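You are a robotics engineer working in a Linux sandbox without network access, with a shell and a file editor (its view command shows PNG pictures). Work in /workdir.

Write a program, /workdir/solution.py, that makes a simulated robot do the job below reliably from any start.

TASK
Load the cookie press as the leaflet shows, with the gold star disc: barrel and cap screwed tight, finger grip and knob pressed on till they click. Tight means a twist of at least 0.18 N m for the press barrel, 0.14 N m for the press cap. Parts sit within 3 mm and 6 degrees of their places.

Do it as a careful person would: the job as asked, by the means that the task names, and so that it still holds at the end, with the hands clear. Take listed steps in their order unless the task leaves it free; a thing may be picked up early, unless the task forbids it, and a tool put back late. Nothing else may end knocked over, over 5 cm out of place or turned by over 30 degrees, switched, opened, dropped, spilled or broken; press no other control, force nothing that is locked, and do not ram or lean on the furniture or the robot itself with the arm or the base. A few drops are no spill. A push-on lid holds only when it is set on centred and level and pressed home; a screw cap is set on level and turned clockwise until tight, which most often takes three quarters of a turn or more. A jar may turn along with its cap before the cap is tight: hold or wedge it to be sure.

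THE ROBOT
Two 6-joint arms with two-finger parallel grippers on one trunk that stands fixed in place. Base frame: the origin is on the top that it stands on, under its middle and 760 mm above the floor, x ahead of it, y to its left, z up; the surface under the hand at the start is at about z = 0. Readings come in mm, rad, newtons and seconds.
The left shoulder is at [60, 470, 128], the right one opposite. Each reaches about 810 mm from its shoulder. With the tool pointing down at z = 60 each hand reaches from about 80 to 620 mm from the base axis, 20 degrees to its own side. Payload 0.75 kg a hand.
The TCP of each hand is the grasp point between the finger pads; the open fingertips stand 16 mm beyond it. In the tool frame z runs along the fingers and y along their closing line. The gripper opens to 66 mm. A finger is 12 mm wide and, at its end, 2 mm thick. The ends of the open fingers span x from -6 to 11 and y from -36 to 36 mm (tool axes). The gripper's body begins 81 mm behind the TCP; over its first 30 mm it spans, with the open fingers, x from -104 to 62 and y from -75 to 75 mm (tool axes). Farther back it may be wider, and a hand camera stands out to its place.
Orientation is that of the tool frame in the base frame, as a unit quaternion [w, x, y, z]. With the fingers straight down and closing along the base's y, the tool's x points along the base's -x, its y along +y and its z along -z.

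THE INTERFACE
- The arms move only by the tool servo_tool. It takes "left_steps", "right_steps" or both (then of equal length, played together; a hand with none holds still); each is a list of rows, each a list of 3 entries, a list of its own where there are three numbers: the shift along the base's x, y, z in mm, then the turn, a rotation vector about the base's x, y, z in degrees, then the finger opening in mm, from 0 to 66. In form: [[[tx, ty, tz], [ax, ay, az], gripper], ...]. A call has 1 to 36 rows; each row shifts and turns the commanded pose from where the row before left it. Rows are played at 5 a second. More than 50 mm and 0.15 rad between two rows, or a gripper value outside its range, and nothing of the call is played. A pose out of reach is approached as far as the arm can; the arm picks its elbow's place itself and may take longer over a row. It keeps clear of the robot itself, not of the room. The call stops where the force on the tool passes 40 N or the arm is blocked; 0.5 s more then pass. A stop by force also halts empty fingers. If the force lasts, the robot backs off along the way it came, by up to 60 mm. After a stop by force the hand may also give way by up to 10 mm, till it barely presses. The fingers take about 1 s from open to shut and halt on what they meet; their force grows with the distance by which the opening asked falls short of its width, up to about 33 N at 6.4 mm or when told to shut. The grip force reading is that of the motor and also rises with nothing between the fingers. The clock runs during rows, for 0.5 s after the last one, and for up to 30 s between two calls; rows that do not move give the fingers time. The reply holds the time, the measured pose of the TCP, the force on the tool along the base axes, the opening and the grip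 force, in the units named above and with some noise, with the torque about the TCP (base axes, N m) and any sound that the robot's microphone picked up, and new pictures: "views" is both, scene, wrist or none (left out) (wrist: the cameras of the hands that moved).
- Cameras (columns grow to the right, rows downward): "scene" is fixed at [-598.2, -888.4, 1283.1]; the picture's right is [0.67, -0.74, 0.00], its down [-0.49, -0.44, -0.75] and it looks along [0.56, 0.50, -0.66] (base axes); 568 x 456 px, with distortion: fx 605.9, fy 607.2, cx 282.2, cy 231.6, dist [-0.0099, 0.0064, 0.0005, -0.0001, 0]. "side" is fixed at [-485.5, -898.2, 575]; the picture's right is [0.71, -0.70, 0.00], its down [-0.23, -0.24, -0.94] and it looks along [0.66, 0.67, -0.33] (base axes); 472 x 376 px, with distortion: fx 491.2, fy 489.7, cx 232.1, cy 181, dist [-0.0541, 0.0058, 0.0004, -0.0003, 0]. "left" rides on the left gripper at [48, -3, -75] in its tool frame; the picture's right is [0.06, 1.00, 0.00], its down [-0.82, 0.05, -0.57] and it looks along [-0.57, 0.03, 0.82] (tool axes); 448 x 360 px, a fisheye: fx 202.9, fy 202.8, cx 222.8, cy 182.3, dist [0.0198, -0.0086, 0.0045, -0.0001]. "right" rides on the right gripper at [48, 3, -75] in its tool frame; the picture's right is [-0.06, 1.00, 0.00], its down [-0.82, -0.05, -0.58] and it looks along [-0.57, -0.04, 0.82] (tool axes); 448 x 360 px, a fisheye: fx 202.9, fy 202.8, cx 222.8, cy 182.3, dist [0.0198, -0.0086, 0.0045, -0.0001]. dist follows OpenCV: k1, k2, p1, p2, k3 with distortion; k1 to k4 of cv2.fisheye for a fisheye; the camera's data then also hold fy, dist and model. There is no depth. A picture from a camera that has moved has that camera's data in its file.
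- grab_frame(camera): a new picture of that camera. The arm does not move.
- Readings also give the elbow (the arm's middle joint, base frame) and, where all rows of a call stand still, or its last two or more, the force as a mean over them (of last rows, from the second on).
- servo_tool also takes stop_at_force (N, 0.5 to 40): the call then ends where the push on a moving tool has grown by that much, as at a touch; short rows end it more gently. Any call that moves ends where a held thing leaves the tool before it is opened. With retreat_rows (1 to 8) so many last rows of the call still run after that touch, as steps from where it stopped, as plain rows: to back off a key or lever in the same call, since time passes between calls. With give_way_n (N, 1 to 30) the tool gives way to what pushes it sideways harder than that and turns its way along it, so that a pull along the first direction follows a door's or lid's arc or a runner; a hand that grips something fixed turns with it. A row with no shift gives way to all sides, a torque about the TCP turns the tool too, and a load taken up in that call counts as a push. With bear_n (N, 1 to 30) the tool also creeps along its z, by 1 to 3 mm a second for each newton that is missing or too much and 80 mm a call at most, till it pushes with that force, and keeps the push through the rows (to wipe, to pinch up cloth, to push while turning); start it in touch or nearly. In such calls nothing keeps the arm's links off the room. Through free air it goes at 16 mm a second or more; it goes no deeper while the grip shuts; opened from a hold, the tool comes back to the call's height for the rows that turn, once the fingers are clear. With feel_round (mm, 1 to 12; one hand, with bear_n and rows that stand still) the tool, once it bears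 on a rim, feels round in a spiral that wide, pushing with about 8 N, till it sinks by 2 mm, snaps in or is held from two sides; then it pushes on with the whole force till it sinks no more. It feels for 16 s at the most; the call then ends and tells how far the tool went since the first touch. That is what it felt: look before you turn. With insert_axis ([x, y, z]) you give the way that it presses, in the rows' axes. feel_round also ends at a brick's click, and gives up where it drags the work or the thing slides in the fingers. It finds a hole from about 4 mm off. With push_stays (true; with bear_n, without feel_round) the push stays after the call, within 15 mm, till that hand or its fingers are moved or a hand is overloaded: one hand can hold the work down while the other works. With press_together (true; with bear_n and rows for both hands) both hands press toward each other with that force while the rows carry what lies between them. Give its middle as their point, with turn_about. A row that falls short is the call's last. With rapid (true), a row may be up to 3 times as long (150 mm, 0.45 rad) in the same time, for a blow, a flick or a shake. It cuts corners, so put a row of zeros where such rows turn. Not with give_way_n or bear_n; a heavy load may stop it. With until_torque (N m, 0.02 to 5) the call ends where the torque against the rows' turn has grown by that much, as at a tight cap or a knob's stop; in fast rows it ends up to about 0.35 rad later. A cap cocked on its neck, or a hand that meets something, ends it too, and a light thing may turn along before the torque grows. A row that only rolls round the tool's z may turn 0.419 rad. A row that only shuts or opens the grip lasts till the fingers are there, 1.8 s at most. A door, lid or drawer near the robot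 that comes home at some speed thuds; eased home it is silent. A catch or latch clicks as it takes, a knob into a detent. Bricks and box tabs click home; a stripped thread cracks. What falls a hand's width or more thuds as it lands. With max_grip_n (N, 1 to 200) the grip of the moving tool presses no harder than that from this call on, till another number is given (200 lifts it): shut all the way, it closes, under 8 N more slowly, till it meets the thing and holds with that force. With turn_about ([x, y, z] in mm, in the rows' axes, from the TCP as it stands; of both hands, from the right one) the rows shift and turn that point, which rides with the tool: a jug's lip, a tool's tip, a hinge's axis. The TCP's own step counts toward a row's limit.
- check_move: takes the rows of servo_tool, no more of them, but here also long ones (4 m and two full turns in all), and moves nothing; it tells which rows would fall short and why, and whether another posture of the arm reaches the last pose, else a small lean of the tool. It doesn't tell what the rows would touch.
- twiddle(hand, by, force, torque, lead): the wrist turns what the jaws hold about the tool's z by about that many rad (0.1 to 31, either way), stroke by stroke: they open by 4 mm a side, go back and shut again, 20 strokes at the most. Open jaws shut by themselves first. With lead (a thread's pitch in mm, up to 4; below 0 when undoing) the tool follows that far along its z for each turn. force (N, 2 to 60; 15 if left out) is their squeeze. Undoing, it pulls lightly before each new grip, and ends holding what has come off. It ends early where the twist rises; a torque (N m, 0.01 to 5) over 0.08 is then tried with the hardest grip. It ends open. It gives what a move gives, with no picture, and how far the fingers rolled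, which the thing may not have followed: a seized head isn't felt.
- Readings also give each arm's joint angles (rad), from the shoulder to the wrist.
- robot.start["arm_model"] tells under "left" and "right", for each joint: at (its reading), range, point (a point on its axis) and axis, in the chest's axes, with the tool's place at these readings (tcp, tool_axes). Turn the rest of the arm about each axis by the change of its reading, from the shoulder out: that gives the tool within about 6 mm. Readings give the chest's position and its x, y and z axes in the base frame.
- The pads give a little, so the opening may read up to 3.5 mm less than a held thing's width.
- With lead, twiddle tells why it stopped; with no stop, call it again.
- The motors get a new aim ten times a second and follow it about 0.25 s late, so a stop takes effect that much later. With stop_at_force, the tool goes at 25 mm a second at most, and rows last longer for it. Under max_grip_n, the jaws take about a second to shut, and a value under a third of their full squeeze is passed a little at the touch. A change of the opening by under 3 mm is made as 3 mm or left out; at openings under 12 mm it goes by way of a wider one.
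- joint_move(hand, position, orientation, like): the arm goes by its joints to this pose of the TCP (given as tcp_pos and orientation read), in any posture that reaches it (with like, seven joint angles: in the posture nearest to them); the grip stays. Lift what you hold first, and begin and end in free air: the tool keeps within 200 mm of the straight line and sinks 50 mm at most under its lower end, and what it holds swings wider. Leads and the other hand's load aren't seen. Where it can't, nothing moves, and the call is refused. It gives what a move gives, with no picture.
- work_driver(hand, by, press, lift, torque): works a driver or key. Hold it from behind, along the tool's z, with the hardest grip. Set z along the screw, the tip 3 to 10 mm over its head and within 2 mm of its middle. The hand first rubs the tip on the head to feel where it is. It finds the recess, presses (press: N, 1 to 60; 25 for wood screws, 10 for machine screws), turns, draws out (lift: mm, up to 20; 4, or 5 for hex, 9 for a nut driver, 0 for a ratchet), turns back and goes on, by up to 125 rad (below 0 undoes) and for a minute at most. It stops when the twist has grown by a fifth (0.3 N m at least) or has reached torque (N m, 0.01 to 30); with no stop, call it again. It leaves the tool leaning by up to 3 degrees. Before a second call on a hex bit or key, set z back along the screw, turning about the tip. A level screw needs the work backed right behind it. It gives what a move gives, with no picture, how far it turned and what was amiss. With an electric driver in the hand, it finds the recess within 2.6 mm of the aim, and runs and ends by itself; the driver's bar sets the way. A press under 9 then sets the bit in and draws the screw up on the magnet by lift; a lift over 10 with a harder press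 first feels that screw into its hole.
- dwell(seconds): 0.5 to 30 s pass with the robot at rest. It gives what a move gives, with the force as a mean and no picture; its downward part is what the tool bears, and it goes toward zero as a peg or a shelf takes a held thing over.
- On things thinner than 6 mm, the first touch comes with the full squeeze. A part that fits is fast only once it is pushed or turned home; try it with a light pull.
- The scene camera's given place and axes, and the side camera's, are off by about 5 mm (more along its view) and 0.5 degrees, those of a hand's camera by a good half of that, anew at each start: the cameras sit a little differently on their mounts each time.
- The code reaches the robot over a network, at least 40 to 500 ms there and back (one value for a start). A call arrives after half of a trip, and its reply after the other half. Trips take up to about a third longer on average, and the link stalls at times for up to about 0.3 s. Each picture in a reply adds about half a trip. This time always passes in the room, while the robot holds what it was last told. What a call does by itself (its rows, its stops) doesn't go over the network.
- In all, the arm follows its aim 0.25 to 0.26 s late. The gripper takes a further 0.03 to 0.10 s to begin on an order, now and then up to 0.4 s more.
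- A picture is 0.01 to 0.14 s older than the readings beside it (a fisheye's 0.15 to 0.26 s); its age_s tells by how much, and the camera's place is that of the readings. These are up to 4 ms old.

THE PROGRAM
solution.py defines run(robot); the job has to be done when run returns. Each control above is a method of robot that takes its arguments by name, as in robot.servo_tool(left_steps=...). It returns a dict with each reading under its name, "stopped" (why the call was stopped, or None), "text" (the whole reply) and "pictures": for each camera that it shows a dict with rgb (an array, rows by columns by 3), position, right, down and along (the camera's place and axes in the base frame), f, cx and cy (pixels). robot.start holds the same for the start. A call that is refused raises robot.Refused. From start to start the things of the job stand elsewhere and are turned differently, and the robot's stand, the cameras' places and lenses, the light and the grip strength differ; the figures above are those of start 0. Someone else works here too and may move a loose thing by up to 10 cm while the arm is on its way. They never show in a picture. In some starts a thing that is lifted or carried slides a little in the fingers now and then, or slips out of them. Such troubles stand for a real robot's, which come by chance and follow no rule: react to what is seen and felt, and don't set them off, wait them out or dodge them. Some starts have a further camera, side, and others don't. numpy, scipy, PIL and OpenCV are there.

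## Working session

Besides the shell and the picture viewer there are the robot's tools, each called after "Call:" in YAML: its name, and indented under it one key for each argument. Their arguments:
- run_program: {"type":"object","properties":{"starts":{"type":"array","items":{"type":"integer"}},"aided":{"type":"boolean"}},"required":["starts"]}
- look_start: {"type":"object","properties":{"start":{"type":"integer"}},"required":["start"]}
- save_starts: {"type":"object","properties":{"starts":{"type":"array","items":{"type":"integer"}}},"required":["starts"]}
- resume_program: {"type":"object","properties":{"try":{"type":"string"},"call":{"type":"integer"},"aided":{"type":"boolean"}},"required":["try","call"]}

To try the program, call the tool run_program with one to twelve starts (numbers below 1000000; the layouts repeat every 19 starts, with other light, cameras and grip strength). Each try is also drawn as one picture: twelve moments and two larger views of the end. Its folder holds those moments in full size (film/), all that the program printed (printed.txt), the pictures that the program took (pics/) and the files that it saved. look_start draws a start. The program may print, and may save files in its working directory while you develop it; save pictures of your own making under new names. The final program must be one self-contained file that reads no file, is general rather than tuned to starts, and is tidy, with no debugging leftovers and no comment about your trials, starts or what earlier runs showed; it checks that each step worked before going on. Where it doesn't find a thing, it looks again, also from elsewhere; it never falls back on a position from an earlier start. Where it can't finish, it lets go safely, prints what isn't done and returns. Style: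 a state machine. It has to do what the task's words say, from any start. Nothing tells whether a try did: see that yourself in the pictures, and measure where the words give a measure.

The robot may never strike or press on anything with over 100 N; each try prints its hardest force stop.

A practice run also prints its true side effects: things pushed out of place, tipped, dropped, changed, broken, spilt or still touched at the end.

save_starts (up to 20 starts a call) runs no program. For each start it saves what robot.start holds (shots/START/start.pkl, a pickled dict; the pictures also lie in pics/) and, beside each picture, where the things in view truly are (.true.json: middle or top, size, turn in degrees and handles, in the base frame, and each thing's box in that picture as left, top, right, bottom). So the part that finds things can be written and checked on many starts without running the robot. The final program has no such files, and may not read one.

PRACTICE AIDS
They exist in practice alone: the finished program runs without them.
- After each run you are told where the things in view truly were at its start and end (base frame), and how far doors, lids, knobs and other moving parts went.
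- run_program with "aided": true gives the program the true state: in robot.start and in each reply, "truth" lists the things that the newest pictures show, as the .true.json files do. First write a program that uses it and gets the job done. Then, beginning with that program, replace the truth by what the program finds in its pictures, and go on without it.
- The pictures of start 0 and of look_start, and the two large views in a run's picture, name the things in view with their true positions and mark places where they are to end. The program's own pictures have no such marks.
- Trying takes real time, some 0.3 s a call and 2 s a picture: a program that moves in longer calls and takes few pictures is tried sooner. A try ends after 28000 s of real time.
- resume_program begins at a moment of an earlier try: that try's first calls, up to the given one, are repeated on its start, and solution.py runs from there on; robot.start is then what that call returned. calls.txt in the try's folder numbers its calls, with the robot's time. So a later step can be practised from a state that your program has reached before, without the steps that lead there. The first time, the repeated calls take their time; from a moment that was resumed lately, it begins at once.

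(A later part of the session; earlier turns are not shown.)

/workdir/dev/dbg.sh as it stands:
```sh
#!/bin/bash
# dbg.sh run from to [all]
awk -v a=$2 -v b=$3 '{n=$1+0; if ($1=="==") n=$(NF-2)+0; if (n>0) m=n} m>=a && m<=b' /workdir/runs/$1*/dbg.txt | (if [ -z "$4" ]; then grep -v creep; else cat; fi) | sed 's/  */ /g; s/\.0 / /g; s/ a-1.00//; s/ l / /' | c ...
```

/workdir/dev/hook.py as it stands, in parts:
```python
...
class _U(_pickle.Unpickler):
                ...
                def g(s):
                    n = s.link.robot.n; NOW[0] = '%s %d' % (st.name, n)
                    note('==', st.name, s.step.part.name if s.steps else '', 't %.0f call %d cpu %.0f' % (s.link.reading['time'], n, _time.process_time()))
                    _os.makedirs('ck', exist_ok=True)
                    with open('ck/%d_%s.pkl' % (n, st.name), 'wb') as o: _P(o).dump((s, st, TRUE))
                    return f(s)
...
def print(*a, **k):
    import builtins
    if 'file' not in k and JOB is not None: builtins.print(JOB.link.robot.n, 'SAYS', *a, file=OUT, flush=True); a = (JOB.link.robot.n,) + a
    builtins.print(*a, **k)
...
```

Call:
run_program:
  starts: [114,115,116,117,118,119,120,121,122,123,124,125]

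```text
start 114: the program ran to its end; ended at 1032 s after 625 calls; force stops 0; side effects: none; picture: runs/025_start114/film.png
truly, at the start (base frame, mm): cookie press foot middle [212.0, 17.0, 26.0], turned -97.0 degrees; star disc middle [161.0, 125.0, 21.0], turned -97.0 degrees; dough log middle [288.0, 209.0, 51.0], turned -97.0 degrees; press plunger middle [276.0, -117.0, 66.0], turned -97.0 degrees; press barrel middle [307.0, 121.0, 70.0], turned -97.0 degrees; press cap middle [149.0, -85.0, 26.0], turned -97.0 degrees; finger grip middle [317.0, 4.0, 18.0], turned -97.0 degrees; plunger knob middle [226.0, -191.0, 28.0], turned -97.0 degrees; bottle stopper middle [402.0, 380.0, 305.0], turned 15.0 degrees; glass water bottle middle [402.0, 380.0, 153.0], turned 15.0 degrees; baking board middle [232.0, 15.0, 10.0], turned -97.0 degrees; clover disc middle [172.0, 214.0, 21.0], turned -97.0 degrees; glass globe vase middle [568.0, 325.0, 122.0], turned -5.0 degrees; beach stone middle [620.0, 366.0, 152.0], turned -174.0 degrees; orange half middle [260.0, -350.0, 28.0], turned -5.0 degrees; beach stone middle [654.0, 336.0, 139.0], turned -103.0 degrees
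truly, at the end (base frame, mm): cookie press foot middle [198.0, 40.0, 26.0], turned -169.0 degrees; star disc middle [199.0, 41.0, 25.0], turned 154.0 degrees; dough log middle [200.0, 41.0, 65.0], turned -141.0 degrees; press plunger middle [198.0, 40.0, 158.0], turned -132.0 degrees; press barrel middle [198.0, 40.0, 83.0], turned -34.0 degrees; press cap middle [198.0, 40.0, 143.0], turned -114.0 degrees; finger grip middle [198.0, 40.0, 151.0], turned -87.0 degrees; plunger knob middle [198.0, 40.0, 216.0], turned -109.0 degrees; orange half middle [253.0, -419.0, 28.0], turned -5.0 degrees; orange half middle [317.0, -390.0, 28.0], turned -5.0 degrees; orange half middle [260.0, -350.0, 28.0], turned -5.0 degrees; fruit plate middle [276.0, -386.0, 11.0], turned -5.0 degrees; cup of rice middle [271.0, -557.0, 26.0], turned -5.0 degrees; clover disc middle [173.0, 214.0, 21.0], turned -97.0 degrees; baking board middle [232.0, 15.0, 10.0], turned -97.0 degrees; glass water bottle middle [402.0, 380.0, 153.0], turned 15.0 degrees
truly, parts that move: wire bail turns from 0 (shut) to 115 (open) degrees: 0 at the start, 0 to 0 on the way, 0 at the end

start 115: the simulator could not run this start; take another

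start 116: the program ran to its end; ended at 819 s after 607 calls; force stops 0; side effects: none; picture: runs/025_start116/film.png
truly, at the start (base frame, mm): cookie press foot middle [221.0, 48.0, 26.0], turned -86.0 degrees; star disc middle [148.0, 143.0, 21.0], turned -86.0 degrees; dough log middle [256.0, 251.0, 51.0], turned -86.0 degrees; press plunger middle [309.0, -71.0, 66.0], turned -86.0 degrees; press barrel middle [292.0, 168.0, 70.0], turned -86.0 degrees; press cap middle [179.0, -66.0, 26.0], turned -86.0 degrees; finger grip middle [325.0, 55.0, 18.0], turned -86.0 degrees; plunger knob middle [275.0, -154.0, 28.0], turned -86.0 degrees; bottle stopper middle [354.0, 441.0, 305.0], turned 23.0 degrees; wire bail middle [354.0, 441.0, 299.0], turned to 0.1 degrees (shut 0.0, open 115.0); baking board middle [240.0, 49.0, 10.0], turned -86.0 degrees; glass water bottle middle [354.0, 441.0, 153.0], turned 23.0 degrees; beach stone middle [485.0, 348.0, 145.0], turned 161.0 degrees; beach stone middle [495.0, 408.0, 162.0], turned 48.0 degrees; beach stone middle [522.0, 363.0, 162.0], turned 111.0 degrees; beach stone middle [506.0, 353.0, 115.0], turned -161.0 degrees
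truly, at the end (base frame, mm): cookie press foot middle [212.0, 68.0, 26.0], turned -145.0 degrees; dough log middle [211.0, 70.0, 65.0], turned -110.0 degrees; press plunger middle [212.0, 68.0, 158.0], turned -94.0 degrees; press barrel middle [212.0, 68.0, 83.0], turned -21.0 degrees; press cap middle [212.0, 68.0, 143.0], turned 43.0 degrees; finger grip middle [212.0, 68.0, 151.0], turned 94.0 degrees; plunger knob middle [212.0, 68.0, 216.0], turned -122.0 degrees; orange half middle [304.0, -370.0, 28.0], turned 2.0 degrees; orange half middle [302.0, -300.0, 28.0], turned 2.0 degrees; orange half middle [364.0, -333.0, 28.0], turned 2.0 degrees; fruit plate middle [323.0, -334.0, 11.0], turned 2.0 degrees; cup of rice middle [339.0, -504.0, 26.0], turned 2.0 degrees; wire bail middle [354.0, 441.0, 299.0], turned to 0.1 degrees (shut 0.0, open 115.0); bottle stopper middle [354.0, 441.0, 305.0], turned 23.0 degrees; clover disc middle [142.0, 232.0, 21.0], turned -86.0 degrees; baking board middle [241.0, 49.0, 10.0], turned -86.0 degrees
truly, parts that move: wire bail turns from 0 (shut) to 115 (open) degrees: 0.1 at the start, 0.1 to 0.1 on the way, 0.1 at the end

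start 117: the program ran to its end; ended at 1592 s after 945 calls; force stops 0; side effects: none; picture: runs/025_start117/film.png
truly, at the start (base frame, mm): cookie press foot middle [188.0, 47.0, 26.0], turned -85.0 degrees; star disc middle [116.0, 141.0, 21.0], turned -85.0 degrees; dough log middle [222.0, 250.0, 51.0], turned -85.0 degrees; press plunger middle [278.0, -72.0, 66.0], turned -85.0 degrees; press barrel middle [259.0, 168.0, 70.0], turned -85.0 degrees; press cap middle [147.0, -67.0, 26.0], turned -85.0 degrees; finger grip middle [293.0, 55.0, 18.0], turned -85.0 degrees; plunger knob middle [244.0, -155.0, 28.0], turned -85.0 degrees; bottle stopper middle [308.0, 406.0, 305.0], turned 24.0 degrees; wire bail middle [308.0, 406.0, 299.0], turned to 0.0 degrees (shut 0.0, open 115.0); orange half middle [350.0, -368.0, 28.0], turned 4.0 degrees; cup of rice middle [332.0, -540.0, 26.0], turned 4.0 degrees; orange half middle [292.0, -407.0, 28.0], turned 4.0 degrees; cream jug middle [498.0, -618.0, 73.0], turned -156.0 degrees; fruit plate middle [310.0, -371.0, 11.0], turned 4.0 degrees; orange half middle [287.0, -338.0, 28.0], turned 4.0 degrees
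truly, at the end (base frame, mm): cookie press foot middle [227.0, 125.0, 45.0], turned -176.0 degrees; star disc middle [227.0, 124.0, 45.0], turned -174.0 degrees; dough log middle [222.0, 166.0, 41.0], turned -180.0 degrees; press plunger middle [214.0, 261.0, 39.0], turned 172.0 degrees; press barrel middle [222.0, 182.0, 43.0], turned 6.0 degrees; press cap middle [216.0, 241.0, 41.0], turned 4.0 degrees; finger grip middle [215.0, 249.0, 41.0], turned -175.0 degrees; plunger knob middle [209.0, 319.0, 35.0], turned 8.0 degrees; orange half middle [292.0, -407.0, 28.0], turned 4.0 degrees; orange half middle [287.0, -338.0, 28.0], turned 4.0 degrees; orange half middle [350.0, -368.0, 28.0], turned 4.0 degrees; fruit plate middle [310.0, -371.0, 11.0], turned 4.0 degrees; bottle stopper middle [308.0, 406.0, 305.0], turned 24.0 degrees; wire bail middle [308.0, 406.0, 299.0], turned to 0.0 degrees (shut 0.0, open 115.0); cup of rice middle [332.0, -540.0, 26.0], turned 4.0 degrees; clover disc middle [109.0, 231.0, 21.0], turned -85.0 degrees
truly, parts that move: wire bail turns from 0 (shut) to 115 (open) degrees: 0 at the start, 0 to 0 on the way, 0 at the end
650 Setback: the knob isn't on the plunger.
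673 Setback: the left arm fell short.
698 Setback: the knob isn't in sight.
725 Setback: the foot isn't in sight.
752 Setback: the foot isn't in sight.
779 Setback: the foot isn't in sight.
806 Setback: the foot isn't in sight.
833 Setback: the foot isn't in sight.
860 Setback: the foot isn't in sight.
887 Setback: the foot isn't in sight.
914 Setback: the foot isn't in sight.
941 Setback: the foot isn't in sight.
945 Not done: the knob isn't fitted.

start 118: the program ran to its end; ended at 801 s after 605 calls; force stops 0; side effects: none; picture: runs/025_start118/film.png
truly, at the start (base frame, mm): cookie press foot middle [202.0, 104.0, 26.0], turned -89.0 degrees; star disc middle [136.0, 203.0, 21.0], turned -89.0 degrees; dough log middle [250.0, 305.0, 51.0], turned -89.0 degrees; press plunger middle [283.0, -20.0, 66.0], turned -89.0 degrees; press barrel middle [281.0, 220.0, 70.0], turned -89.0 degrees; press cap middle [153.0, -7.0, 26.0], turned -89.0 degrees; finger grip middle [307.0, 105.0, 18.0], turned -89.0 degrees; plunger knob middle [244.0, -101.0, 28.0], turned -89.0 degrees; bottle stopper middle [346.0, 463.0, 305.0], turned 21.0 degrees; wire bail middle [346.0, 463.0, 299.0], turned to 0.0 degrees (shut 0.0, open 115.0); cream jug middle [473.0, -570.0, 73.0], turned -159.0 degrees; cup of rice middle [312.0, -482.0, 26.0], turned 1.0 degrees; beach stone middle [486.0, 427.0, 162.0], turned 46.0 degrees; glass water bottle middle [346.0, 463.0, 153.0], turned 21.0 degrees; beach stone middle [512.0, 381.0, 162.0], turned 110.0 degrees; beach stone middle [485.0, 473.0, 160.0], turned -150.0 degrees
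truly, at the end (base frame, mm): cookie press foot middle [198.0, 125.0, 26.0], turned -144.0 degrees; star disc middle [198.0, 125.0, 25.0], turned 166.0 degrees; dough log middle [196.0, 127.0, 65.0], turned -109.0 degrees; press plunger middle [198.0, 126.0, 158.0], turned -101.0 degrees; press barrel middle [198.0, 125.0, 83.0], turned -10.0 degrees; press cap middle [198.0, 125.0, 143.0], turned 41.0 degrees; finger grip middle [198.0, 125.0, 151.0], turned 105.0 degrees; plunger knob middle [198.0, 126.0, 216.0], turned -89.0 degrees; orange half middle [280.0, -347.0, 28.0], turned 1.0 degrees; cup of rice middle [312.0, -482.0, 26.0], turned 1.0 degrees; orange half middle [341.0, -312.0, 28.0], turned 1.0 degrees; fruit plate middle [300.0, -312.0, 11.0], turned 1.0 degrees; orange half middle [280.0, -277.0, 28.0], turned 1.0 degrees; clover disc middle [135.0, 293.0, 21.0], turned -89.0 degrees; walnut middle [272.0, -612.0, 23.0], turned -149.0 degrees; glass water bottle middle [346.0, 463.0, 153.0], turned 21.0 degrees
truly, parts that move: wire bail turns from 0 (shut) to 115 (open) degrees: 0 at the start, 0 to 0 on the way, 0 at the end

start 119: the program ran to its end; ended at 832 s after 634 calls; force stops 0; side effects: none; picture: runs/025_start119/film.png
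truly, at the start (base frame, mm): cookie press foot middle [222.0, 36.0, 26.0], turned -100.0 degrees; star disc middle [176.0, 146.0, 21.0], turned -100.0 degrees; dough log middle [307.0, 224.0, 51.0], turned -100.0 degrees; press plunger middle [279.0, -101.0, 66.0], turned -100.0 degrees; press barrel middle [321.0, 135.0, 70.0], turned -100.0 degrees; press cap middle [154.0, -64.0, 26.0], turned -100.0 degrees; finger grip middle [326.0, 17.0, 18.0], turned -100.0 degrees; plunger knob middle [225.0, -173.0, 28.0], turned -100.0 degrees; bottle stopper middle [421.0, 384.0, 305.0], turned 13.0 degrees; glass water bottle middle [421.0, 384.0, 153.0], turned 13.0 degrees; glass globe vase middle [584.0, 323.0, 122.0], turned -7.0 degrees; baking board middle [242.0, 32.0, 10.0], turned -100.0 degrees; clover disc middle [192.0, 234.0, 21.0], turned -100.0 degrees; cut glass bowl middle [539.0, 543.0, 55.0], turned -7.0 degrees; pine cone middle [568.0, 539.0, 40.0], turned -7.0 degrees; orange half middle [254.0, -341.0, 28.0], turned -7.0 degrees
truly, at the end (base frame, mm): cookie press foot middle [215.0, 51.0, 26.0], turned -150.0 degrees; star disc middle [215.0, 51.0, 25.0], turned 172.0 degrees; dough log middle [217.0, 51.0, 65.0], turned -125.0 degrees; press plunger middle [216.0, 51.0, 158.0], turned -100.0 degrees; press barrel middle [215.0, 51.0, 83.0], turned -14.0 degrees; press cap middle [215.0, 51.0, 143.0], turned 41.0 degrees; finger grip middle [215.0, 51.0, 151.0], turned 104.0 degrees; plunger knob middle [216.0, 51.0, 216.0], turned -101.0 degrees; orange half middle [245.0, -410.0, 28.0], turned -7.0 degrees; orange half middle [310.0, -383.0, 28.0], turned -7.0 degrees; orange half middle [254.0, -341.0, 28.0], turned -7.0 degrees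; fruit plate middle [270.0, -378.0, 11.0], turned -7.0 degrees; cup of rice middle [258.0, -548.0, 26.0], turned -7.0 degrees; clover disc middle [192.0, 234.0, 21.0], turned -100.0 degrees; glass water bottle middle [421.0, 384.0, 153.0], turned 13.0 degrees; baking board middle [242.0, 32.0, 10.0], turned -100.0 degrees
truly, parts that move: wire bail turns from 0 (shut) to 115 (open) degrees: 0 at the start, 0 to 0 on the way, 0 at the end
260 Setback: the left arm stopped in row 6 (left hand): the held thing left the tool; the commanded pose is now the measured one.

start 120: the program ran to its end; ended at 962 s after 649 calls; force stops 0; side effects: none; picture: runs/025_start120/film.png
truly, at the start (base frame, mm): cookie press foot middle [222.0, 95.0, 26.0], turned -84.0 degrees; star disc middle [147.0, 188.0, 21.0], turned -84.0 degrees; dough log middle [251.0, 299.0, 51.0], turned -84.0 degrees; press plunger middle [315.0, -21.0, 66.0], turned -84.0 degrees; press barrel middle [290.0, 218.0, 70.0], turned -84.0 degrees; press cap middle [184.0, -19.0, 26.0], turned -84.0 degrees; finger grip middle [327.0, 106.0, 18.0], turned -84.0 degrees; plunger knob middle [283.0, -104.0, 28.0], turned -84.0 degrees; bottle stopper middle [333.0, 463.0, 305.0], turned 27.0 degrees; wire bail middle [333.0, 463.0, 299.0], turned to 0.0 degrees (shut 0.0, open 115.0); glass water bottle middle [333.0, 463.0, 153.0], turned 27.0 degrees; baking board middle [242.0, 97.0, 10.0], turned -84.0 degrees; beach stone middle [471.0, 487.0, 160.0], turned -144.0 degrees; beach stone middle [508.0, 514.0, 149.0], turned -44.0 degrees; beach stone middle [553.0, 399.0, 156.0], turned 79.0 degrees; glass globe vase middle [507.0, 444.0, 122.0], turned 7.0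 degrees
truly, at the end (base frame, mm): cookie press foot middle [220.0, 124.0, 26.0], turned 125.0 degrees; star disc middle [221.0, 124.0, 25.0], turned 89.0 degrees; dough log middle [221.0, 124.0, 65.0], turned -171.0 degrees; press plunger middle [219.0, 123.0, 158.0], turned -172.0 degrees; press barrel middle [220.0, 124.0, 83.0], turned -109.0 degrees; press cap middle [220.0, 124.0, 143.0], turned -8.0 degrees; finger grip middle [220.0, 124.0, 151.0], turned 105.0 degrees; plunger knob middle [220.0, 123.0, 216.0], turned -85.0 degrees; wire bail middle [333.0, 463.0, 299.0], turned to 0.0 degrees (shut 0.0, open 115.0); bottle stopper middle [333.0, 463.0, 305.0], turned 27.0 degrees; orange half middle [355.0, -350.0, 28.0], turned 7.0 degrees; cup of rice middle [401.0, -480.0, 26.0], turned 7.0 degrees; orange half middle [347.0, -281.0, 28.0], turned 7.0 degrees; fruit plate middle [371.0, -313.0, 11.0], turned 7.0 degrees; orange half middle [411.0, -308.0, 28.0], turned 7.0 degrees; clover disc middle [138.0, 277.0, 21.0], turned -84.0 degrees
truly, parts that move: wire bail turns from 0 (shut) to 115 (open) degrees: 0 at the start, 0 to 0 on the way, 0 at the end
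207 Setback: the left arm stopped in row 5 (left hand): the held thing left the tool; the commanded pose is now the measured one.

start 121: the program ran to its end; ended at 1012 s after 649 calls; force stops 0; side effects: none; picture: runs/025_start121/film.png
truly, at the start (base frame, mm): cookie press foot middle [209.0, 10.0, 26.0], turned -96.0 degrees; star disc middle [155.0, 117.0, 21.0], turned -96.0 degrees; dough log middle [281.0, 203.0, 51.0], turned -96.0 degrees; press plunger middle [274.0, -123.0, 66.0], turned -96.0 degrees; press barrel middle [301.0, 115.0, 70.0], turned -96.0 degrees; press cap middle [147.0, -94.0, 26.0], turned -96.0 degrees; finger grip middle [313.0, -2.0, 18.0], turned -96.0 degrees; plunger knob middle [226.0, -198.0, 28.0], turned -96.0 degrees; wire bail middle [396.0, 378.0, 299.0], turned to 0.0 degrees (shut 0.0, open 115.0); bottle stopper middle [396.0, 378.0, 305.0], turned 16.0 degrees; glass water bottle middle [396.0, 378.0, 153.0], turned 16.0 degrees; beach stone middle [532.0, 329.0, 162.0], turned 41.0 degrees; beach stone middle [536.0, 374.0, 160.0], turned -156.0 degrees; beach stone middle [554.0, 281.0, 162.0], turned 105.0 degrees; beach stone middle [562.0, 310.0, 145.0], turned -110.0 degrees; baking board middle [229.0, 8.0, 10.0], turned -96.0 degrees
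truly, at the end (base frame, mm): cookie press foot middle [199.0, 16.0, 26.0], turned -144.0 degrees; star disc middle [198.0, 15.0, 25.0], turned 172.0 degrees; dough log middle [197.0, 17.0, 65.0], turned -139.0 degrees; press plunger middle [200.0, 15.0, 158.0], turned -115.0 degrees; press barrel middle [199.0, 16.0, 83.0], turned -9.0 degrees; press cap middle [199.0, 16.0, 143.0], turned -120.0 degrees; finger grip middle [199.0, 16.0, 151.0], turned -56.0 degrees; plunger knob middle [200.0, 15.0, 216.0], turned -122.0 degrees; orange half middle [257.0, -424.0, 28.0], turned -5.0 degrees; orange half middle [263.0, -354.0, 28.0], turned -4.0 degrees; orange half middle [321.0, -394.0, 28.0], turned -4.0 degrees; fruit plate middle [280.0, -391.0, 11.0], turned -4.0 degrees; wire bail middle [396.0, 378.0, 299.0], turned to 0.0 degrees (shut 0.0, open 115.0); bottle stopper middle [396.0, 378.0, 305.0], turned 16.0 degrees; cup of rice middle [277.0, -561.0, 26.0], turned -4.0 degrees; clover disc middle [165.0, 206.0, 21.0], turned -96.0 degrees
truly, parts that move: wire bail turns from 0 (shut) to 115 (open) degrees: 0 at the start, 0 to 0 on the way, 0 at the end
189 Setback: the left arm stopped in row 5 (left hand): the held thing left the tool; the commanded pose is now the measured one.

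start 122: the program ran to its end; ended at 840 s after 603 calls; force stops 0; side effects: none; picture: runs/025_start122/film.png
truly, at the start (base frame, mm): cookie press foot middle [188.0, 112.0, 26.0], turned -79.0 degrees; star disc middle [105.0, 198.0, 21.0], turned -79.0 degrees; dough log middle [199.0, 318.0, 51.0], turned -79.0 degrees; press plunger middle [290.0, 5.0, 66.0], turned -79.0 degrees; press barrel middle [245.0, 240.0, 70.0], turned -79.0 degrees; press cap middle [160.0, -5.0, 26.0], turned -79.0 degrees; finger grip middle [291.0, 132.0, 18.0], turned -79.0 degrees; plunger knob middle [266.0, -82.0, 28.0], turned -79.0 degrees; beach stone middle [391.0, 498.0, 163.0], turned -161.0 degrees; beach stone middle [422.0, 484.0, 162.0], turned 54.0 degrees; beach stone middle [415.0, 529.0, 160.0], turned -143.0 degrees; beach stone middle [453.0, 442.0, 162.0], turned 118.0 degrees; glass water bottle middle [287.0, 570.0, 135.0], turned -22.0 degrees; beach stone middle [456.0, 472.0, 145.0], turned -97.0 degrees; beach stone middle [441.0, 518.0, 129.0], turned 123.0 degrees; wire bail middle [347.0, 656.0, 238.0], turned to 0.0 degrees (shut 0.0, open 115.0)
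truly, at the end (base frame, mm): cookie press foot middle [177.0, 131.0, 26.0], turned -121.0 degrees; dough log middle [177.0, 133.0, 65.0], turned -120.0 degrees; press plunger middle [176.0, 131.0, 158.0], turned -97.0 degrees; press barrel middle [177.0, 131.0, 83.0], turned 13.0 degrees; press cap middle [177.0, 131.0, 143.0], turned 52.0 degrees; finger grip middle [177.0, 131.0, 151.0], turned -58.0 degrees; plunger knob middle [176.0, 131.0, 216.0], turned -79.0 degrees; cup of rice middle [376.0, -441.0, 26.0], turned 9.0 degrees; orange half middle [326.0, -312.0, 28.0], turned 9.0 degrees; orange half middle [315.0, -243.0, 28.0], turned 9.0 degrees; fruit plate middle [341.0, -274.0, 11.0], turned 9.0 degrees; orange half middle [381.0, -268.0, 28.0], turned 9.0 degrees; walnut middle [354.0, -575.0, 23.0], turned -141.0 degrees; nut bowl middle [369.0, -594.0, 21.0], turned 9.0 degrees; walnut middle [393.0, -590.0, 23.0], turned 99.0 degrees; walnut middle [360.0, -616.0, 23.0], turned -21.0 degrees
truly, parts that move: wire bail turns from 0 (shut) to 115 (open) degrees: 0 at the start, 0 to 0 on the way, 0 at the end

start 123: the program ran to its end; ended at 898 s after 641 calls; force stops 0; side effects: none; picture: runs/025_start123/film.png
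truly, at the start (base frame, mm): cookie press foot middle [223.0, 71.0, 26.0], turned -92.0 degrees; star disc middle [161.0, 173.0, 21.0], turned -92.0 degrees; dough log middle [279.0, 270.0, 51.0], turned -92.0 degrees; press plunger middle [300.0, -56.0, 66.0], turned -92.0 degrees; press barrel middle [306.0, 184.0, 70.0], turned -92.0 degrees; press cap middle [170.0, -37.0, 26.0], turned -92.0 degrees; finger grip middle [328.0, 68.0, 18.0], turned -92.0 degrees; plunger knob middle [258.0, -135.0, 28.0], turned -92.0 degrees; wire bail middle [367.0, 416.0, 299.0], turned to 0.1 degrees (shut 0.0, open 115.0); bottle stopper middle [367.0, 416.0, 305.0], turned 22.0 degrees; glass water bottle middle [367.0, 416.0, 153.0], turned 22.0 degrees; baking board middle [243.0, 71.0, 10.0], turned -92.0 degrees; beach stone middle [508.0, 382.0, 162.0], turned 47.0 degrees; beach stone middle [534.0, 337.0, 162.0], turned 111.0 degrees; beach stone middle [540.0, 367.0, 145.0], turned -104.0 degrees; clover disc middle [164.0, 263.0, 21.0], turned -92.0 degrees
truly, at the end (base frame, mm): cookie press foot middle [216.0, 92.0, 26.0], turned -161.0 degrees; star disc middle [215.0, 92.0, 25.0], turned 165.0 degrees; dough log middle [214.0, 91.0, 65.0], turned -100.0 degrees; press plunger middle [216.0, 92.0, 158.0], turned -105.0 degrees; press barrel middle [216.0, 92.0, 83.0], turned -30.0 degrees; press cap middle [216.0, 92.0, 143.0], turned 44.0 degrees; finger grip middle [216.0, 92.0, 151.0], turned 93.0 degrees; plunger knob middle [216.0, 92.0, 216.0], turned -104.0 degrees; orange half middle [314.0, -395.0, 28.0], turned 2.0 degrees; wire bail middle [367.0, 416.0, 299.0], turned to 0.1 degrees (shut 0.0, open 115.0); bottle stopper middle [367.0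, 416.0, 305.0], turned 22.0 degrees; orange half middle [312.0, -325.0, 28.0], turned 2.0 degrees; fruit plate middle [333.0, -360.0, 11.0], turned 2.0 degrees; orange half middle [374.0, -359.0, 28.0], turned 2.0 degrees; cup of rice middle [348.0, -529.0, 26.0], turned 2.0 degrees; clover disc middle [164.0, 263.0, 21.0], turned -92.0 degrees
truly, parts that move: wire bail turns from 0 (shut) to 115 (open) degrees: 0.1 at the start, 0.1 to 0.1 on the way, 0.1 at the end

start 124: the program ran to its end; ended at 820 s after 606 calls; force stops 0; side effects: none; picture: runs/025_start124/film.png
truly, at the start (base frame, mm): cookie press foot middle [180.0, 79.0, 26.0], turned -90.0 degrees; star disc middle [115.0, 179.0, 21.0], turned -90.0 degrees; dough log middle [230.0, 279.0, 51.0], turned -90.0 degrees; press plunger middle [260.0, -46.0, 66.0], turned -90.0 degrees; press barrel middle [260.0, 194.0, 70.0], turned -90.0 degrees; press cap middle [130.0, -31.0, 26.0], turned -90.0 degrees; finger grip middle [285.0, 79.0, 18.0], turned -90.0 degrees; plunger knob middle [220.0, -126.0, 28.0], turned -90.0 degrees; bottle stopper middle [318.0, 473.0, 305.0], turned 22.0 degrees; wire bail middle [318.0, 473.0, 299.0], turned to 0.0 degrees (shut 0.0, open 115.0); cream jug middle [469.0, -557.0, 73.0], turned -158.0 degrees; cup of rice middle [306.0, -473.0, 26.0], turned 2.0 degrees; orange half middle [330.0, -302.0, 28.0], turned 2.0 degrees; orange half middle [271.0, -339.0, 28.0], turned 2.0 degrees; walnut middle [305.0, -623.0, 23.0], turned 92.0 degrees; walnut middle [268.0, -603.0, 23.0], turned -148.0 degrees
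truly, at the end (base frame, mm): cookie press foot middle [174.0, 98.0, 26.0], turned -145.0 degrees; star disc middle [175.0, 99.0, 25.0], turned 165.0 degrees; dough log middle [174.0, 98.0, 65.0], turned -106.0 degrees; press plunger middle [175.0, 98.0, 158.0], turned -111.0 degrees; press barrel middle [174.0, 98.0, 83.0], turned -11.0 degrees; press cap middle [174.0, 98.0, 143.0], turned 43.0 degrees; finger grip middle [174.0, 98.0, 151.0], turned 97.0 degrees; plunger knob middle [175.0, 98.0, 216.0], turned -101.0 degrees; orange half middle [271.0, -339.0, 28.0], turned 2.0 degrees; cup of rice middle [306.0, -473.0, 26.0], turned 2.0 degrees; orange half middle [330.0, -302.0, 28.0], turned 2.0 degrees; fruit plate middle [290.0, -303.0, 11.0], turned 2.0 degrees; orange half middle [268.0, -269.0, 28.0], turned 2.0 degrees; bottle stopper middle [318.0, 473.0, 305.0], turned 22.0 degrees; wire bail middle [318.0, 473.0, 299.0], turned to 0.0 degrees (shut 0.0, open 115.0); clover disc middle [115.0, 269.0, 21.0], turned -90.0 degrees
truly, parts that move: wire bail turns from 0 (shut) to 115 (open) degrees: 0 at the start, 0 to 0 on the way, 0 at the end

start 125: the program ran to its end; ended at 1054 s after 587 calls; force stops 0; side effects: none; picture: runs/025_start125/film.png
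truly, at the start (base frame, mm): cookie press foot middle [190.0, 114.0, 26.0], turned -93.0 degrees; star disc middle [129.0, 217.0, 21.0], turned -93.0 degrees; dough log middle [249.0, 311.0, 51.0], turned -93.0 degrees; press plunger middle [263.0, -15.0, 66.0], turned -93.0 degrees; press barrel middle [275.0, 225.0, 70.0], turned -93.0 degrees; press cap middle [134.0, 6.0, 26.0], turned -93.0 degrees; finger grip middle [294.0, 109.0, 18.0], turned -93.0 degrees; plunger knob middle [220.0, -93.0, 28.0], turned -93.0 degrees; bottle stopper middle [347.0, 466.0, 305.0], turned 18.0 degrees; wire bail middle [347.0, 466.0, 299.0], turned to 0.0 degrees (shut 0.0, open 115.0); glass water bottle middle [347.0, 466.0, 153.0], turned 18.0 degrees; baking board middle [210.0, 113.0, 10.0], turned -93.0 degrees; beach stone middle [555.0, 370.0, 156.0], turned 70.0 degrees; glass globe vase middle [516.0, 421.0, 122.0], turned -2.0 degrees; orange half middle [247.0, -271.0, 28.0], turned -2.0 degrees; beach stone middle [566.0, 464.0, 152.0], turned -171.0 degrees
truly, at the end (base frame, mm): cookie press foot middle [184.0, 137.0, 26.0], turned -157.0 degrees; dough log middle [183.0, 137.0, 65.0], turned -117.0 degrees; press plunger middle [184.0, 137.0, 158.0], turned -116.0 degrees; press barrel middle [184.0, 137.0, 83.0], turned -23.0 degrees; press cap middle [184.0, 137.0, 143.0], turned 26.0 degrees; finger grip middle [184.0, 137.0, 151.0], turned 92.0 degrees; plunger knob middle [184.0, 137.0, 216.0], turned -107.0 degrees; orange half middle [245.0, -340.0, 28.0], turned -2.0 degrees; cup of rice middle [270.0, -477.0, 26.0], turned -2.0 degrees; orange half middle [307.0, -308.0, 28.0], turned -2.0 degrees; fruit plate middle [266.0, -306.0,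 11.0], turned -2.0 degrees; orange half middle [247.0, -271.0, 28.0], turned -2.0 degrees; clover disc middle [134.0, 306.0, 21.0], turned -93.0 degrees; cream jug middle [427.0, -572.0, 73.0], turned -162.0 degrees; walnut middle [224.0, -604.0, 23.0], turned -152.0 degrees; glass water bottle middle [347.0, 466.0, 153.0], turned 18.0 degrees
truly, parts that move: wire bail turns from 0 (shut) to 115 (open) degrees: 0 at the start, 0 to 0 on the way, 0 at the end
```

```bash
cd /workdir; dev/dbg.sh 025_start117 575 652 all | cut -c1-175
```

```text
575 look knob [174.2 56.6 245.8] t0.4 a0.70 plunger [173.6 57.2 103.8] t0.3 a0.70 
576 r glide [185 26 179] [-0.9 1.6 -0.1] yaw 110 lean 68 F [-2.1 -5.8 1.3] Tz 0.15 w 40 
577 look knob [174.4 56.7 245.7] t0.4 a0.75 plunger [173.7 57.3 103.7] t0.3 a0.65 
578 r glide [173 58 178] [0.9 -2.2 0.7] yaw 110 lean 68 F [-1.6 -3.1 0.9] Tz 0.13 w 40 
579 look knob [174.5 56.7 245.6] t0.5 a0.86 plunger [173.8 57.3 103.7] t0.3 a0.79 
580 r creep z 175.1 [1.4 -1.5 0.6] F [-2.5 -4.4 0.2] Tz -0.17 w 40 
581 r creep z 175.9 [-1 -0.6 -0.2] F [-2.2 -3 1.6] Tz -0.10 w 40 
582 r creep z 176.4 [-0.7 -0.1 -0.6] F [-1 -1.3 1.3] Tz -0.10 w 40 
583 r grip 0 200 force 33.2 F [-2.5 -3.2 0.0] Tz -0.08 w 8.4 
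584 r glide [175 55 180] [-0.4 -0.1 4.7] yaw 111 lean 68 F [0.4 0.4 -3.8] Tz -0.16 w 8.4 
585 look knob [174.4 56.6 245.6] t0.6 a0.50 plunger [174.4 57.6 105.2] t0.3 a0.73 rel [18 -0 28.7 -36.5 0.1]
586 glide [171 63 261] [1.8 -1.2 1.3] yaw -72 lean 40 F [-0.7 0.4 1.3] Tz 0.04 w 34.3 
587 look knob [172.6 59.5 227.9] t0.6 a0.63 plunger [174.4 58 105.4] t0.2 a0.72 rel [18 -0.2 28.6 -36.5 0.1]
588 creep z 227.5 [1 -0.2 -0.2] F [-0.5 -0.8 3.2] Tz 0.01 w 34.3 
589 creep z 224 [0.2 0.4 0.5] F [-1 -1 1.9] Tz -0.03 w 34.3 
590 creep z 220.7 [-0 -0.3 0.3] F [-0.5 0.9 1.9] Tz 0.05 w 34.3 
591 creep z 219.6 [-0.3 0 -1.9] F [-0.1 -0.6 2.3] Tz 0.04 w 34.3 
592 creep z 215.4 [0.3 -0.6 1.6] F [0 -0.8 1.4] Tz 0.01 w 34.3 
593 look knob [174 59.1 215.3] t0.4 a0.75 plunger [174.4 57.9 105.3] t0.2 a0.43 rel [18 -0.3 28.6 -36.6 0.0]
594 creep z 213.8 [-0.6 -0.6 1.2] F [-0.1 -1.2 1.0] Tz 0.02 w 34.3 
595 creep z 213.8 [0.6 -0.3 -0.2] F [-0.4 1 -0.6] Tz 0.00 w 34.3 
596 creep z 213.1 [0.9 0 0.4] F [-0.7 1.7 -0.6] Tz -0.02 w 34.3 
597 creep z 213.5 [-1.7 0.3 -0.6] F [-0.1 0.3 1.5] Tz 0.02 w 34.3 
598 creep z 213.4 [0.6 0.3 -0.2] F [-0.5 -0.4 1.8] Tz 0.01 w 34.3 
599 creep z 213.2 [-0.3 0.2 -0.0] F [0 -0.5 1.2] Tz -0.02 w 34.3 
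600 creep z 213 [-0.3 0.9 -1.2] F [0.7 0.3 1.6] Tz -0.01 w 34.3 
601 creep z 212.1 [0.3 0.9 0.7] F [-0.4 -1.8 3.1] Tz 0.04 w 34.3 
602 creep z 211.5 [0.8 0.8 0.3] F [-0.3 -2.1 1.6] Tz -0.03 w 34.3 
603 creep z 211.4 [0.6 0.7 -0.2] F [-0.2 -2.7 1.2] Tz -0.03 w 34.3 
604 creep z 210.9 [0.9 0.2 0.3] F [-0.9 -2.1 0.4] Tz -0.02 w 34.3 
== PRESS knob t 793 call 604 cpu 65
605 creep z 210.4 [0.9 0.2 -1.0] F [-0.7 -3 2.0] Tz 0.01 w 34.3 
606 creep z 209.2 [0.9 0.2 -0.4] F [-1.9 -1.2 2.4] Tz 0.04 w 34.3 
607 creep z 207.2 [0.6 0.3 0.6] F [-0.9 -1.6 2.1] Tz 0.00 w 34.3 
608 creep z 205.8 [0.8 0.2 -0.1] F [-1.5 -2.2 2.0] Tz 0.01 w 34.3 
609 creep z 203.7 [0.4 0.5 0.6] F [-0.7 -2.4 3.9] Tz -0.01 w 34.3 
610 creep z 203.5 [1.1 0.4 -0.1] F [-1.6 -4 3.6] Tz -0.03 w 34.3 
611 creep z 203.4 [1.2 0.3 -0.2] F [-2 -3.1 2.6] Tz -0.01 w 34.3 
612 creep z 203.4 [1.3 0.3 -0.3] F [-2.6 -2.8 2.5] Tz -0.02 w 34.3 
613 creep z 203.3 [1.2 0.3 -0.2] F [-2.5 -3.4 3.3] Tz 0.02 w 34.3 
614 creep z 203.4 [1.2 0.3 -0.4] F [-2.4 -3.3 2.4] Tz 0.00 w 34.3 
615 creep z 203.3 [1.1 0.2 -0.2] F [-3 -4.5 3.2] Tz -0.06 w 34.3 
616 creep z 203.3 [1.3 0.2 -0.3] F [-3.1 -3.8 4.4] Tz 0.00 w 34.3 
617 creep z 203.7 [0 0 -0.7] F [-2.7 -3.5 3.9] Tz -0.02 w 34.3 
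618 creep z 203.7 [1.1 0.1 -0.3] F [-2.6 -2.9 2.7] Tz -0.03 w 34.3 
619 creep z 203.8 [0.8 0.2 -0.5] F [-4.5 -3.3 2.7] Tz 0.02 w 34.3 
620 creep z 203.8 [1 -0.1 -0.2] F [-4.5 -2.3 3.4] Tz -0.02 w 34.3 
621 creep z 203.7 [0.6 -0.1 -0.2] F [-4.2 -0.8 5.7] Tz -0.02 w 34.3 
622 creep z 203.4 [0.9 -0.2 0.0] F [-5.3 -0.4 5.8] Tz -0.03 w 34.3 
623 creep z 203.5 [0.2 0.2 -0.5] F [-4.3 -1.8 5.1] Tz -0.01 w 34.3 
624 creep z 202.8 [-1 0.7 -0.8] F [-3.3 -0.7 5.7] Tz -0.04 w 34.3 
625 creep z 202.8 [0.9 -0.1 -0.3] F [-5.3 -2.2 5.7] Tz -0.05 w 34.3 
626 creep z 202.7 [1 -0.1 -0.2] F [-5.4 -0.1 7.0] Tz -0.04 w 34.3 
627 creep z 202.7 [1 -0.1 -0.2] F [-4.8 -2.4 6.8] Tz -0.01 w 34.3 
628 creep z 203 [-0.1 0.1 -0.7] F [-4.7 -1.6 7.6] Tz 0.03 w 34.3 
629 creep z 202.8 [0.3 0.2 -1.3] F [-5.2 -1.4 8.4] Tz -0.04 w 34.3 
630 r lean -8 q6 -1.86 z 178 [-3.1 0.6 -0.6] tilt 0.2 F [1.1 3.4 -13.5] Tz -0.02 w 8.4 
631 lean 8 q6 0.06 z 203.6 [-2.6 -0.5 -0.8] tilt 0.4 F [-2.3 -2.3 13.6] Tz 0.00 w 34.3 
632 r lean -11 q6 -1.86 z 178.1 [-3.2 0.6 -0.7] tilt 0.2 F [2.8 6.1 -16.4] Tz 0.11 w 8.4 
633 lean 11 q6 0.06 z 203.5 [-2.2 -0.7 -0.7] tilt 0.5 F [-1.7 -5 17.5] Tz -0.01 w 34.3 
634 r lean -14 q6 -1.85 z 178.1 [-2.9 0.4 -0.7] tilt 0.2 F [1.4 3.1 -19.3] Tz -0.17 w 8.4 
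635 lean 14 q6 0.06 z 202.9 [-1.6 -0.8 -0.1] tilt 0.6 F [-2.5 -6.8 20.2] Tz -0.02 w 34.3 {'heard': 'snap'} ['heard: snap']
636 lean 7 q6 0.06 z 206.2 [-2.8 -1.9 -3.4] tilt 0.5 F [-1.5 -3.3 7.8] Tz -0.02 w 34.3 
637 r lean -7 q6 -1.87 z 183 [-4.2 -1 -5.7] tilt 0.7 F [3.7 4.3 -4.9] Tz 0.17 w 8.4 
638 lean 0 q6 0.06 z 207.1 [-3.3 -2.3 -4.3] tilt 0.6 F [-2.8 0.2 -1.1] Tz -0.06 w 34.3 
639 r lean 0 q6 -1.87 z 183.2 [-4.9 -1.4 -5.8] tilt 1 F [1.1 2.7 2.9] Tz 0.18 w 8.4 
640 r grip 40 force 0 F [1.3 1.4 -0.3] Tz 0.14 w 40.4 
641 r glide [212 -22 188] [1 0.4 -5.0] yaw 109 lean 68 F [2.5 4.5 -0.7] Tz -0.12 w 40.4 
643 r grip 66 force 0.1 F [1.1 0.3 0.5] Tz 0.02 w 66 
644 glide [188 65 235] [-16.1 -3.6 -0.5] yaw -72 lean 40 F [1.3 -1.8 6.4] Tz 0.00 w 34.3 
645 grip 60 force 0 F [-0.8 0.1 1.4] Tz -0.02 w 60.2 
646 glide [185 67 266] [1.4 -2.1 3.9] yaw -72 lean 39 F [0 0.2 -2.7] Tz -0.01 w 60.2 
647 grip 66 force 0.2 F [0.3 -2.4 -1.5] Tz -0.01 w 66 
== CHECK knob t 850 call 647 cpu 66
649 look knob [173.4 57.4 201.7] t0.1 a0.24 plunger [173.5 57.3 104.2] t0.1 a0.15 LOW plunger 0.15 LOW grip 0.16 LOW knob 0.24 
650 look knob [173.4 57.4 201.7] t0.1 a0.23 plunger [173.5 57.3 104.2] t0.1 a0.22 LOW plunger 0.22 LOW grip 0.19 LOW knob 0.23 
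650 SAYS Setback: the knob isn't on the plunger.
== RECOVER knob t 852 call 650 cpu 66
651 grip 66 force 0.1 F [1.2 -4.6 1.6] Tz 0.01 w 66 
652 glide [171 62 291] [0.4 -0.1 -1.0] yaw -72 lean 40 F [-0.3 -0.5 -2.1] Tz 0.00 w 66 
```

```bash
cd /workdir; cat > dev/spring.py <<'E'
import glob,re,sys,numpy as np
out=[]
for f in sorted(glob.glob('/workdir/runs/%s*/dbg.txt'%sys.argv[1])):
    s=open(f).read()
    for m in re.finditer(r'== PRESS knob.*?(?===)',s,re.S):
        b=m.group(0); g=re.findall(r'\d+ l +glide \[.*?\] \[(.*?)\] yaw \S+ lean (\d+)',b)
        if g: out.append('%s n%d %.1f L%s'%(f.split('/')[3].replace('_start','/'),b.count('creep'),np.hypot(*map(float,g[0][0].split()[:2])),g[0][1]))
print('; '.join(out))
E
python3 dev/spring.py '02[1-5]'
```

```text
021/38 n5 0.5 L40; 021/39 n9 1.1 L29; 021/41 n10 0.8 L39; 021/42 n10 0.9 L19; 021/43 n4 1.6 L29; 021/45 n14 0.9 L40; 021/47 n10 0.3 L19; 022/48 n8 0.1 L19; 022/50 n9 0.9 L19; 022/53 n6 2.3 L19; 022/55 n9 1.3 L40; 022/56 n6 1.3 L10; 022/60 n6 1.0 L19; 022/62 n9 0.7 L29; 022/66 n9 1.2 L19; 023/80 n5 1.6 L20; 023/82 n9 2.5 L20; 023/83 n8 1.0 L0; 023/84 n7 1.0 L20; 023/86 n9 0.5 L10; 023/87 n8 1.0 L30; 023/89 n7 0.5 L19; 023/92 n11 2.0 L20; 023/93 n7 1.5 L40; 024/100 n8 1.1 L9; 024/104 n7 0.8 L0; 024/107 n7 1.2 L9; 024/111 n6 0.8 L1; 024/113 n9 1.0 L0; 024/95 n6 0.1 L19; 024/96 n9 0.7 L9; 024/98 n9 1.7 L9; 025/114 n12 1.1 L40; 025/116 n6 0.9 L40; 025/117 n25 16.5 L40; 025/118 n7 1.1 L19; 025/119 n6 0.6 L29; 025/120 n7 1.8 L19; 025/121 n8 0.8 L40; 025/122 n6 0.3 L19; 025/123 n9 1.4 L29; 025/124 n6 1.9 L20; 025/125 n6 0.5 L19
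```

```bash
cd /workdir; cat > dev/outl.py <<'E'
import glob,re,sys,numpy as np,collections
D=collections.defaultdict(list)
for f in sorted(glob.glob('/workdir/runs/%s*/dbg.txt'%sys.argv[1])):
    s=open(f).read(); run=f.split('/')[3].replace('_start','/')[1:]
    for m in re.finditer(r'== (\w+) ([a-z ]*?) ?t \d+ call (\d+)(.*?)(?===|\Z)',s,re.S):
        b=m.group(4)
        if m.group(1) not in('FIT','PRESS','SCREW','DROP','PICK'): continue
        g=[np.hypot(*map(float,x.split()[:2])) for x in re.findall(r'glide \[.*?\] \[(.*?)\]',b)] or [0]
        l=[np.hypot(*map(float,x.split()[:2])) for x in re.findall(r'lean -?\d+ q6 \S+ z \S+ \[(.*?)\]',b)] or [0]
        D[m.group(2)[:5],m.group(1)].append((b.count('creep'),max(g),max(l),run+'@'+m.group(3)))
for k,v in D.items():
    o=[]
    for i,n in enumerate(('creeps','glide','lean')):
        w=sorted(v,key=lambda r:-r[i])
        if w[0][i]: o.append('%s med %.1f: '%(n,np.median([r[i] for r in v]))+' '.join('%.0f(%s)'%(r[i],r[3]) for r in w[:2]))
    print(*k,len(v),' | '.join(o))
E
python3 dev/outl.py '02[2-5]'
```

```text
star  PICK 52 creeps med 3.0: 7(25/116@16) 6(24/98@16) | glide med 1.5: 3(22/61@16) 3(25/114@16)
star  FIT 46 creeps med 7.0: 13(22/53@37) 12(24/107@37) | glide med 1.4: 4(22/53@37) 3(23/82@34)
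star  DROP 46 glide med 0.9: 3(25/114@45) 3(23/76@46)
barre PICK 63 creeps med 13.0: 20(23/86@48) 18(22/50@52) | glide med 1.6: 4(22/61@51) 3(22/59@109)
barre FIT 45 creeps med 13.0: 22(23/78@82) 21(25/116@88) | glide med 1.3: 3(25/116@88) 3(25/123@86)
barre SCREW 45 creeps med 33.0: 44(24/110@90) 41(22/50@105) | glide med 2.1: 3(22/61@261) 3(25/122@95) | lean med 2.5: 11(22/48@97) 9(22/53@109)
dough PICK 90 creeps med 6.0: 12(24/102@285) 10(22/62@217) | glide med 1.4: 4(24/102@285) 3(25/123@191)
dough FIT 45 creeps med 30.0: 41(24/102@380) 40(25/114@203) | glide med 1.2: 2(25/114@203) 2(22/60@272)
dough DROP 45 glide med 0.6: 2(23/92@274) 2(22/61@410)
plung PICK 56 creeps med 11.0: 17(22/50@260) 17(23/86@282) | glide med 1.5: 3(25/124@230) 3(25/116@255)
plung FIT 44 creeps med 22.5: 31(25/117@269) 30(25/122@269) | glide med 1.0: 4(25/120@317) 2(25/117@269)
plung DROP 44 glide med 1.1: 3(24/102@490) 3(25/125@296)
cap PICK 66 creeps med 5.0: 9(22/61@474) 9(24/102@563) | glide med 1.5: 5(22/53@339) 4(25/120@345)
cap FIT 44 creeps med 34.0: 42(24/108@459) 40(25/117@336) | glide med 1.2: 2(22/48@321) 2(22/60@456)
cap SCREW 44 creeps med 22.0: 29(24/102@635) 27(24/100@393) | glide med 2.6: 4(24/110@505) 4(25/114@374) | lean med 1.9: 9(25/121@401) 6(22/61@537)
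finge PICK 53 creeps med 4.0: 8(22/60@568) 8(22/61@614) | glide med 1.6: 4(23/76@649) 3(24/98@565)
finge FIT 44 creeps med 30.5: 57(22/53@480) 53(25/123@464) | glide med 1.3: 3(25/123@464) 3(25/120@505)
finge PRESS 44 creeps med 14.0: 18(23/83@712) 17(23/86@591) | glide med 2.0: 3(24/95@550) 3(23/76@699) | lean med 1.0: 2(23/78@604) 2(25/124@489)
knob PICK 164 creeps med 6.0: 13(24/104@692) 12(23/78@682) | glide med 1.5: 14(23/76@869) 4(22/53@569)
knob FIT 43 creeps med 16.0: 30(25/124@537) 23(23/83@900) | glide med 1.3: 3(23/92@647) 3(23/89@621)
knob PRESS 36 creeps med 7.5: 25(25/117@604) 12(25/114@593) | glide med 1.8: 16(25/117@604) 4(24/111@935) | lean med 1.8: 5(25/117@604) 3(23/82@731)
```

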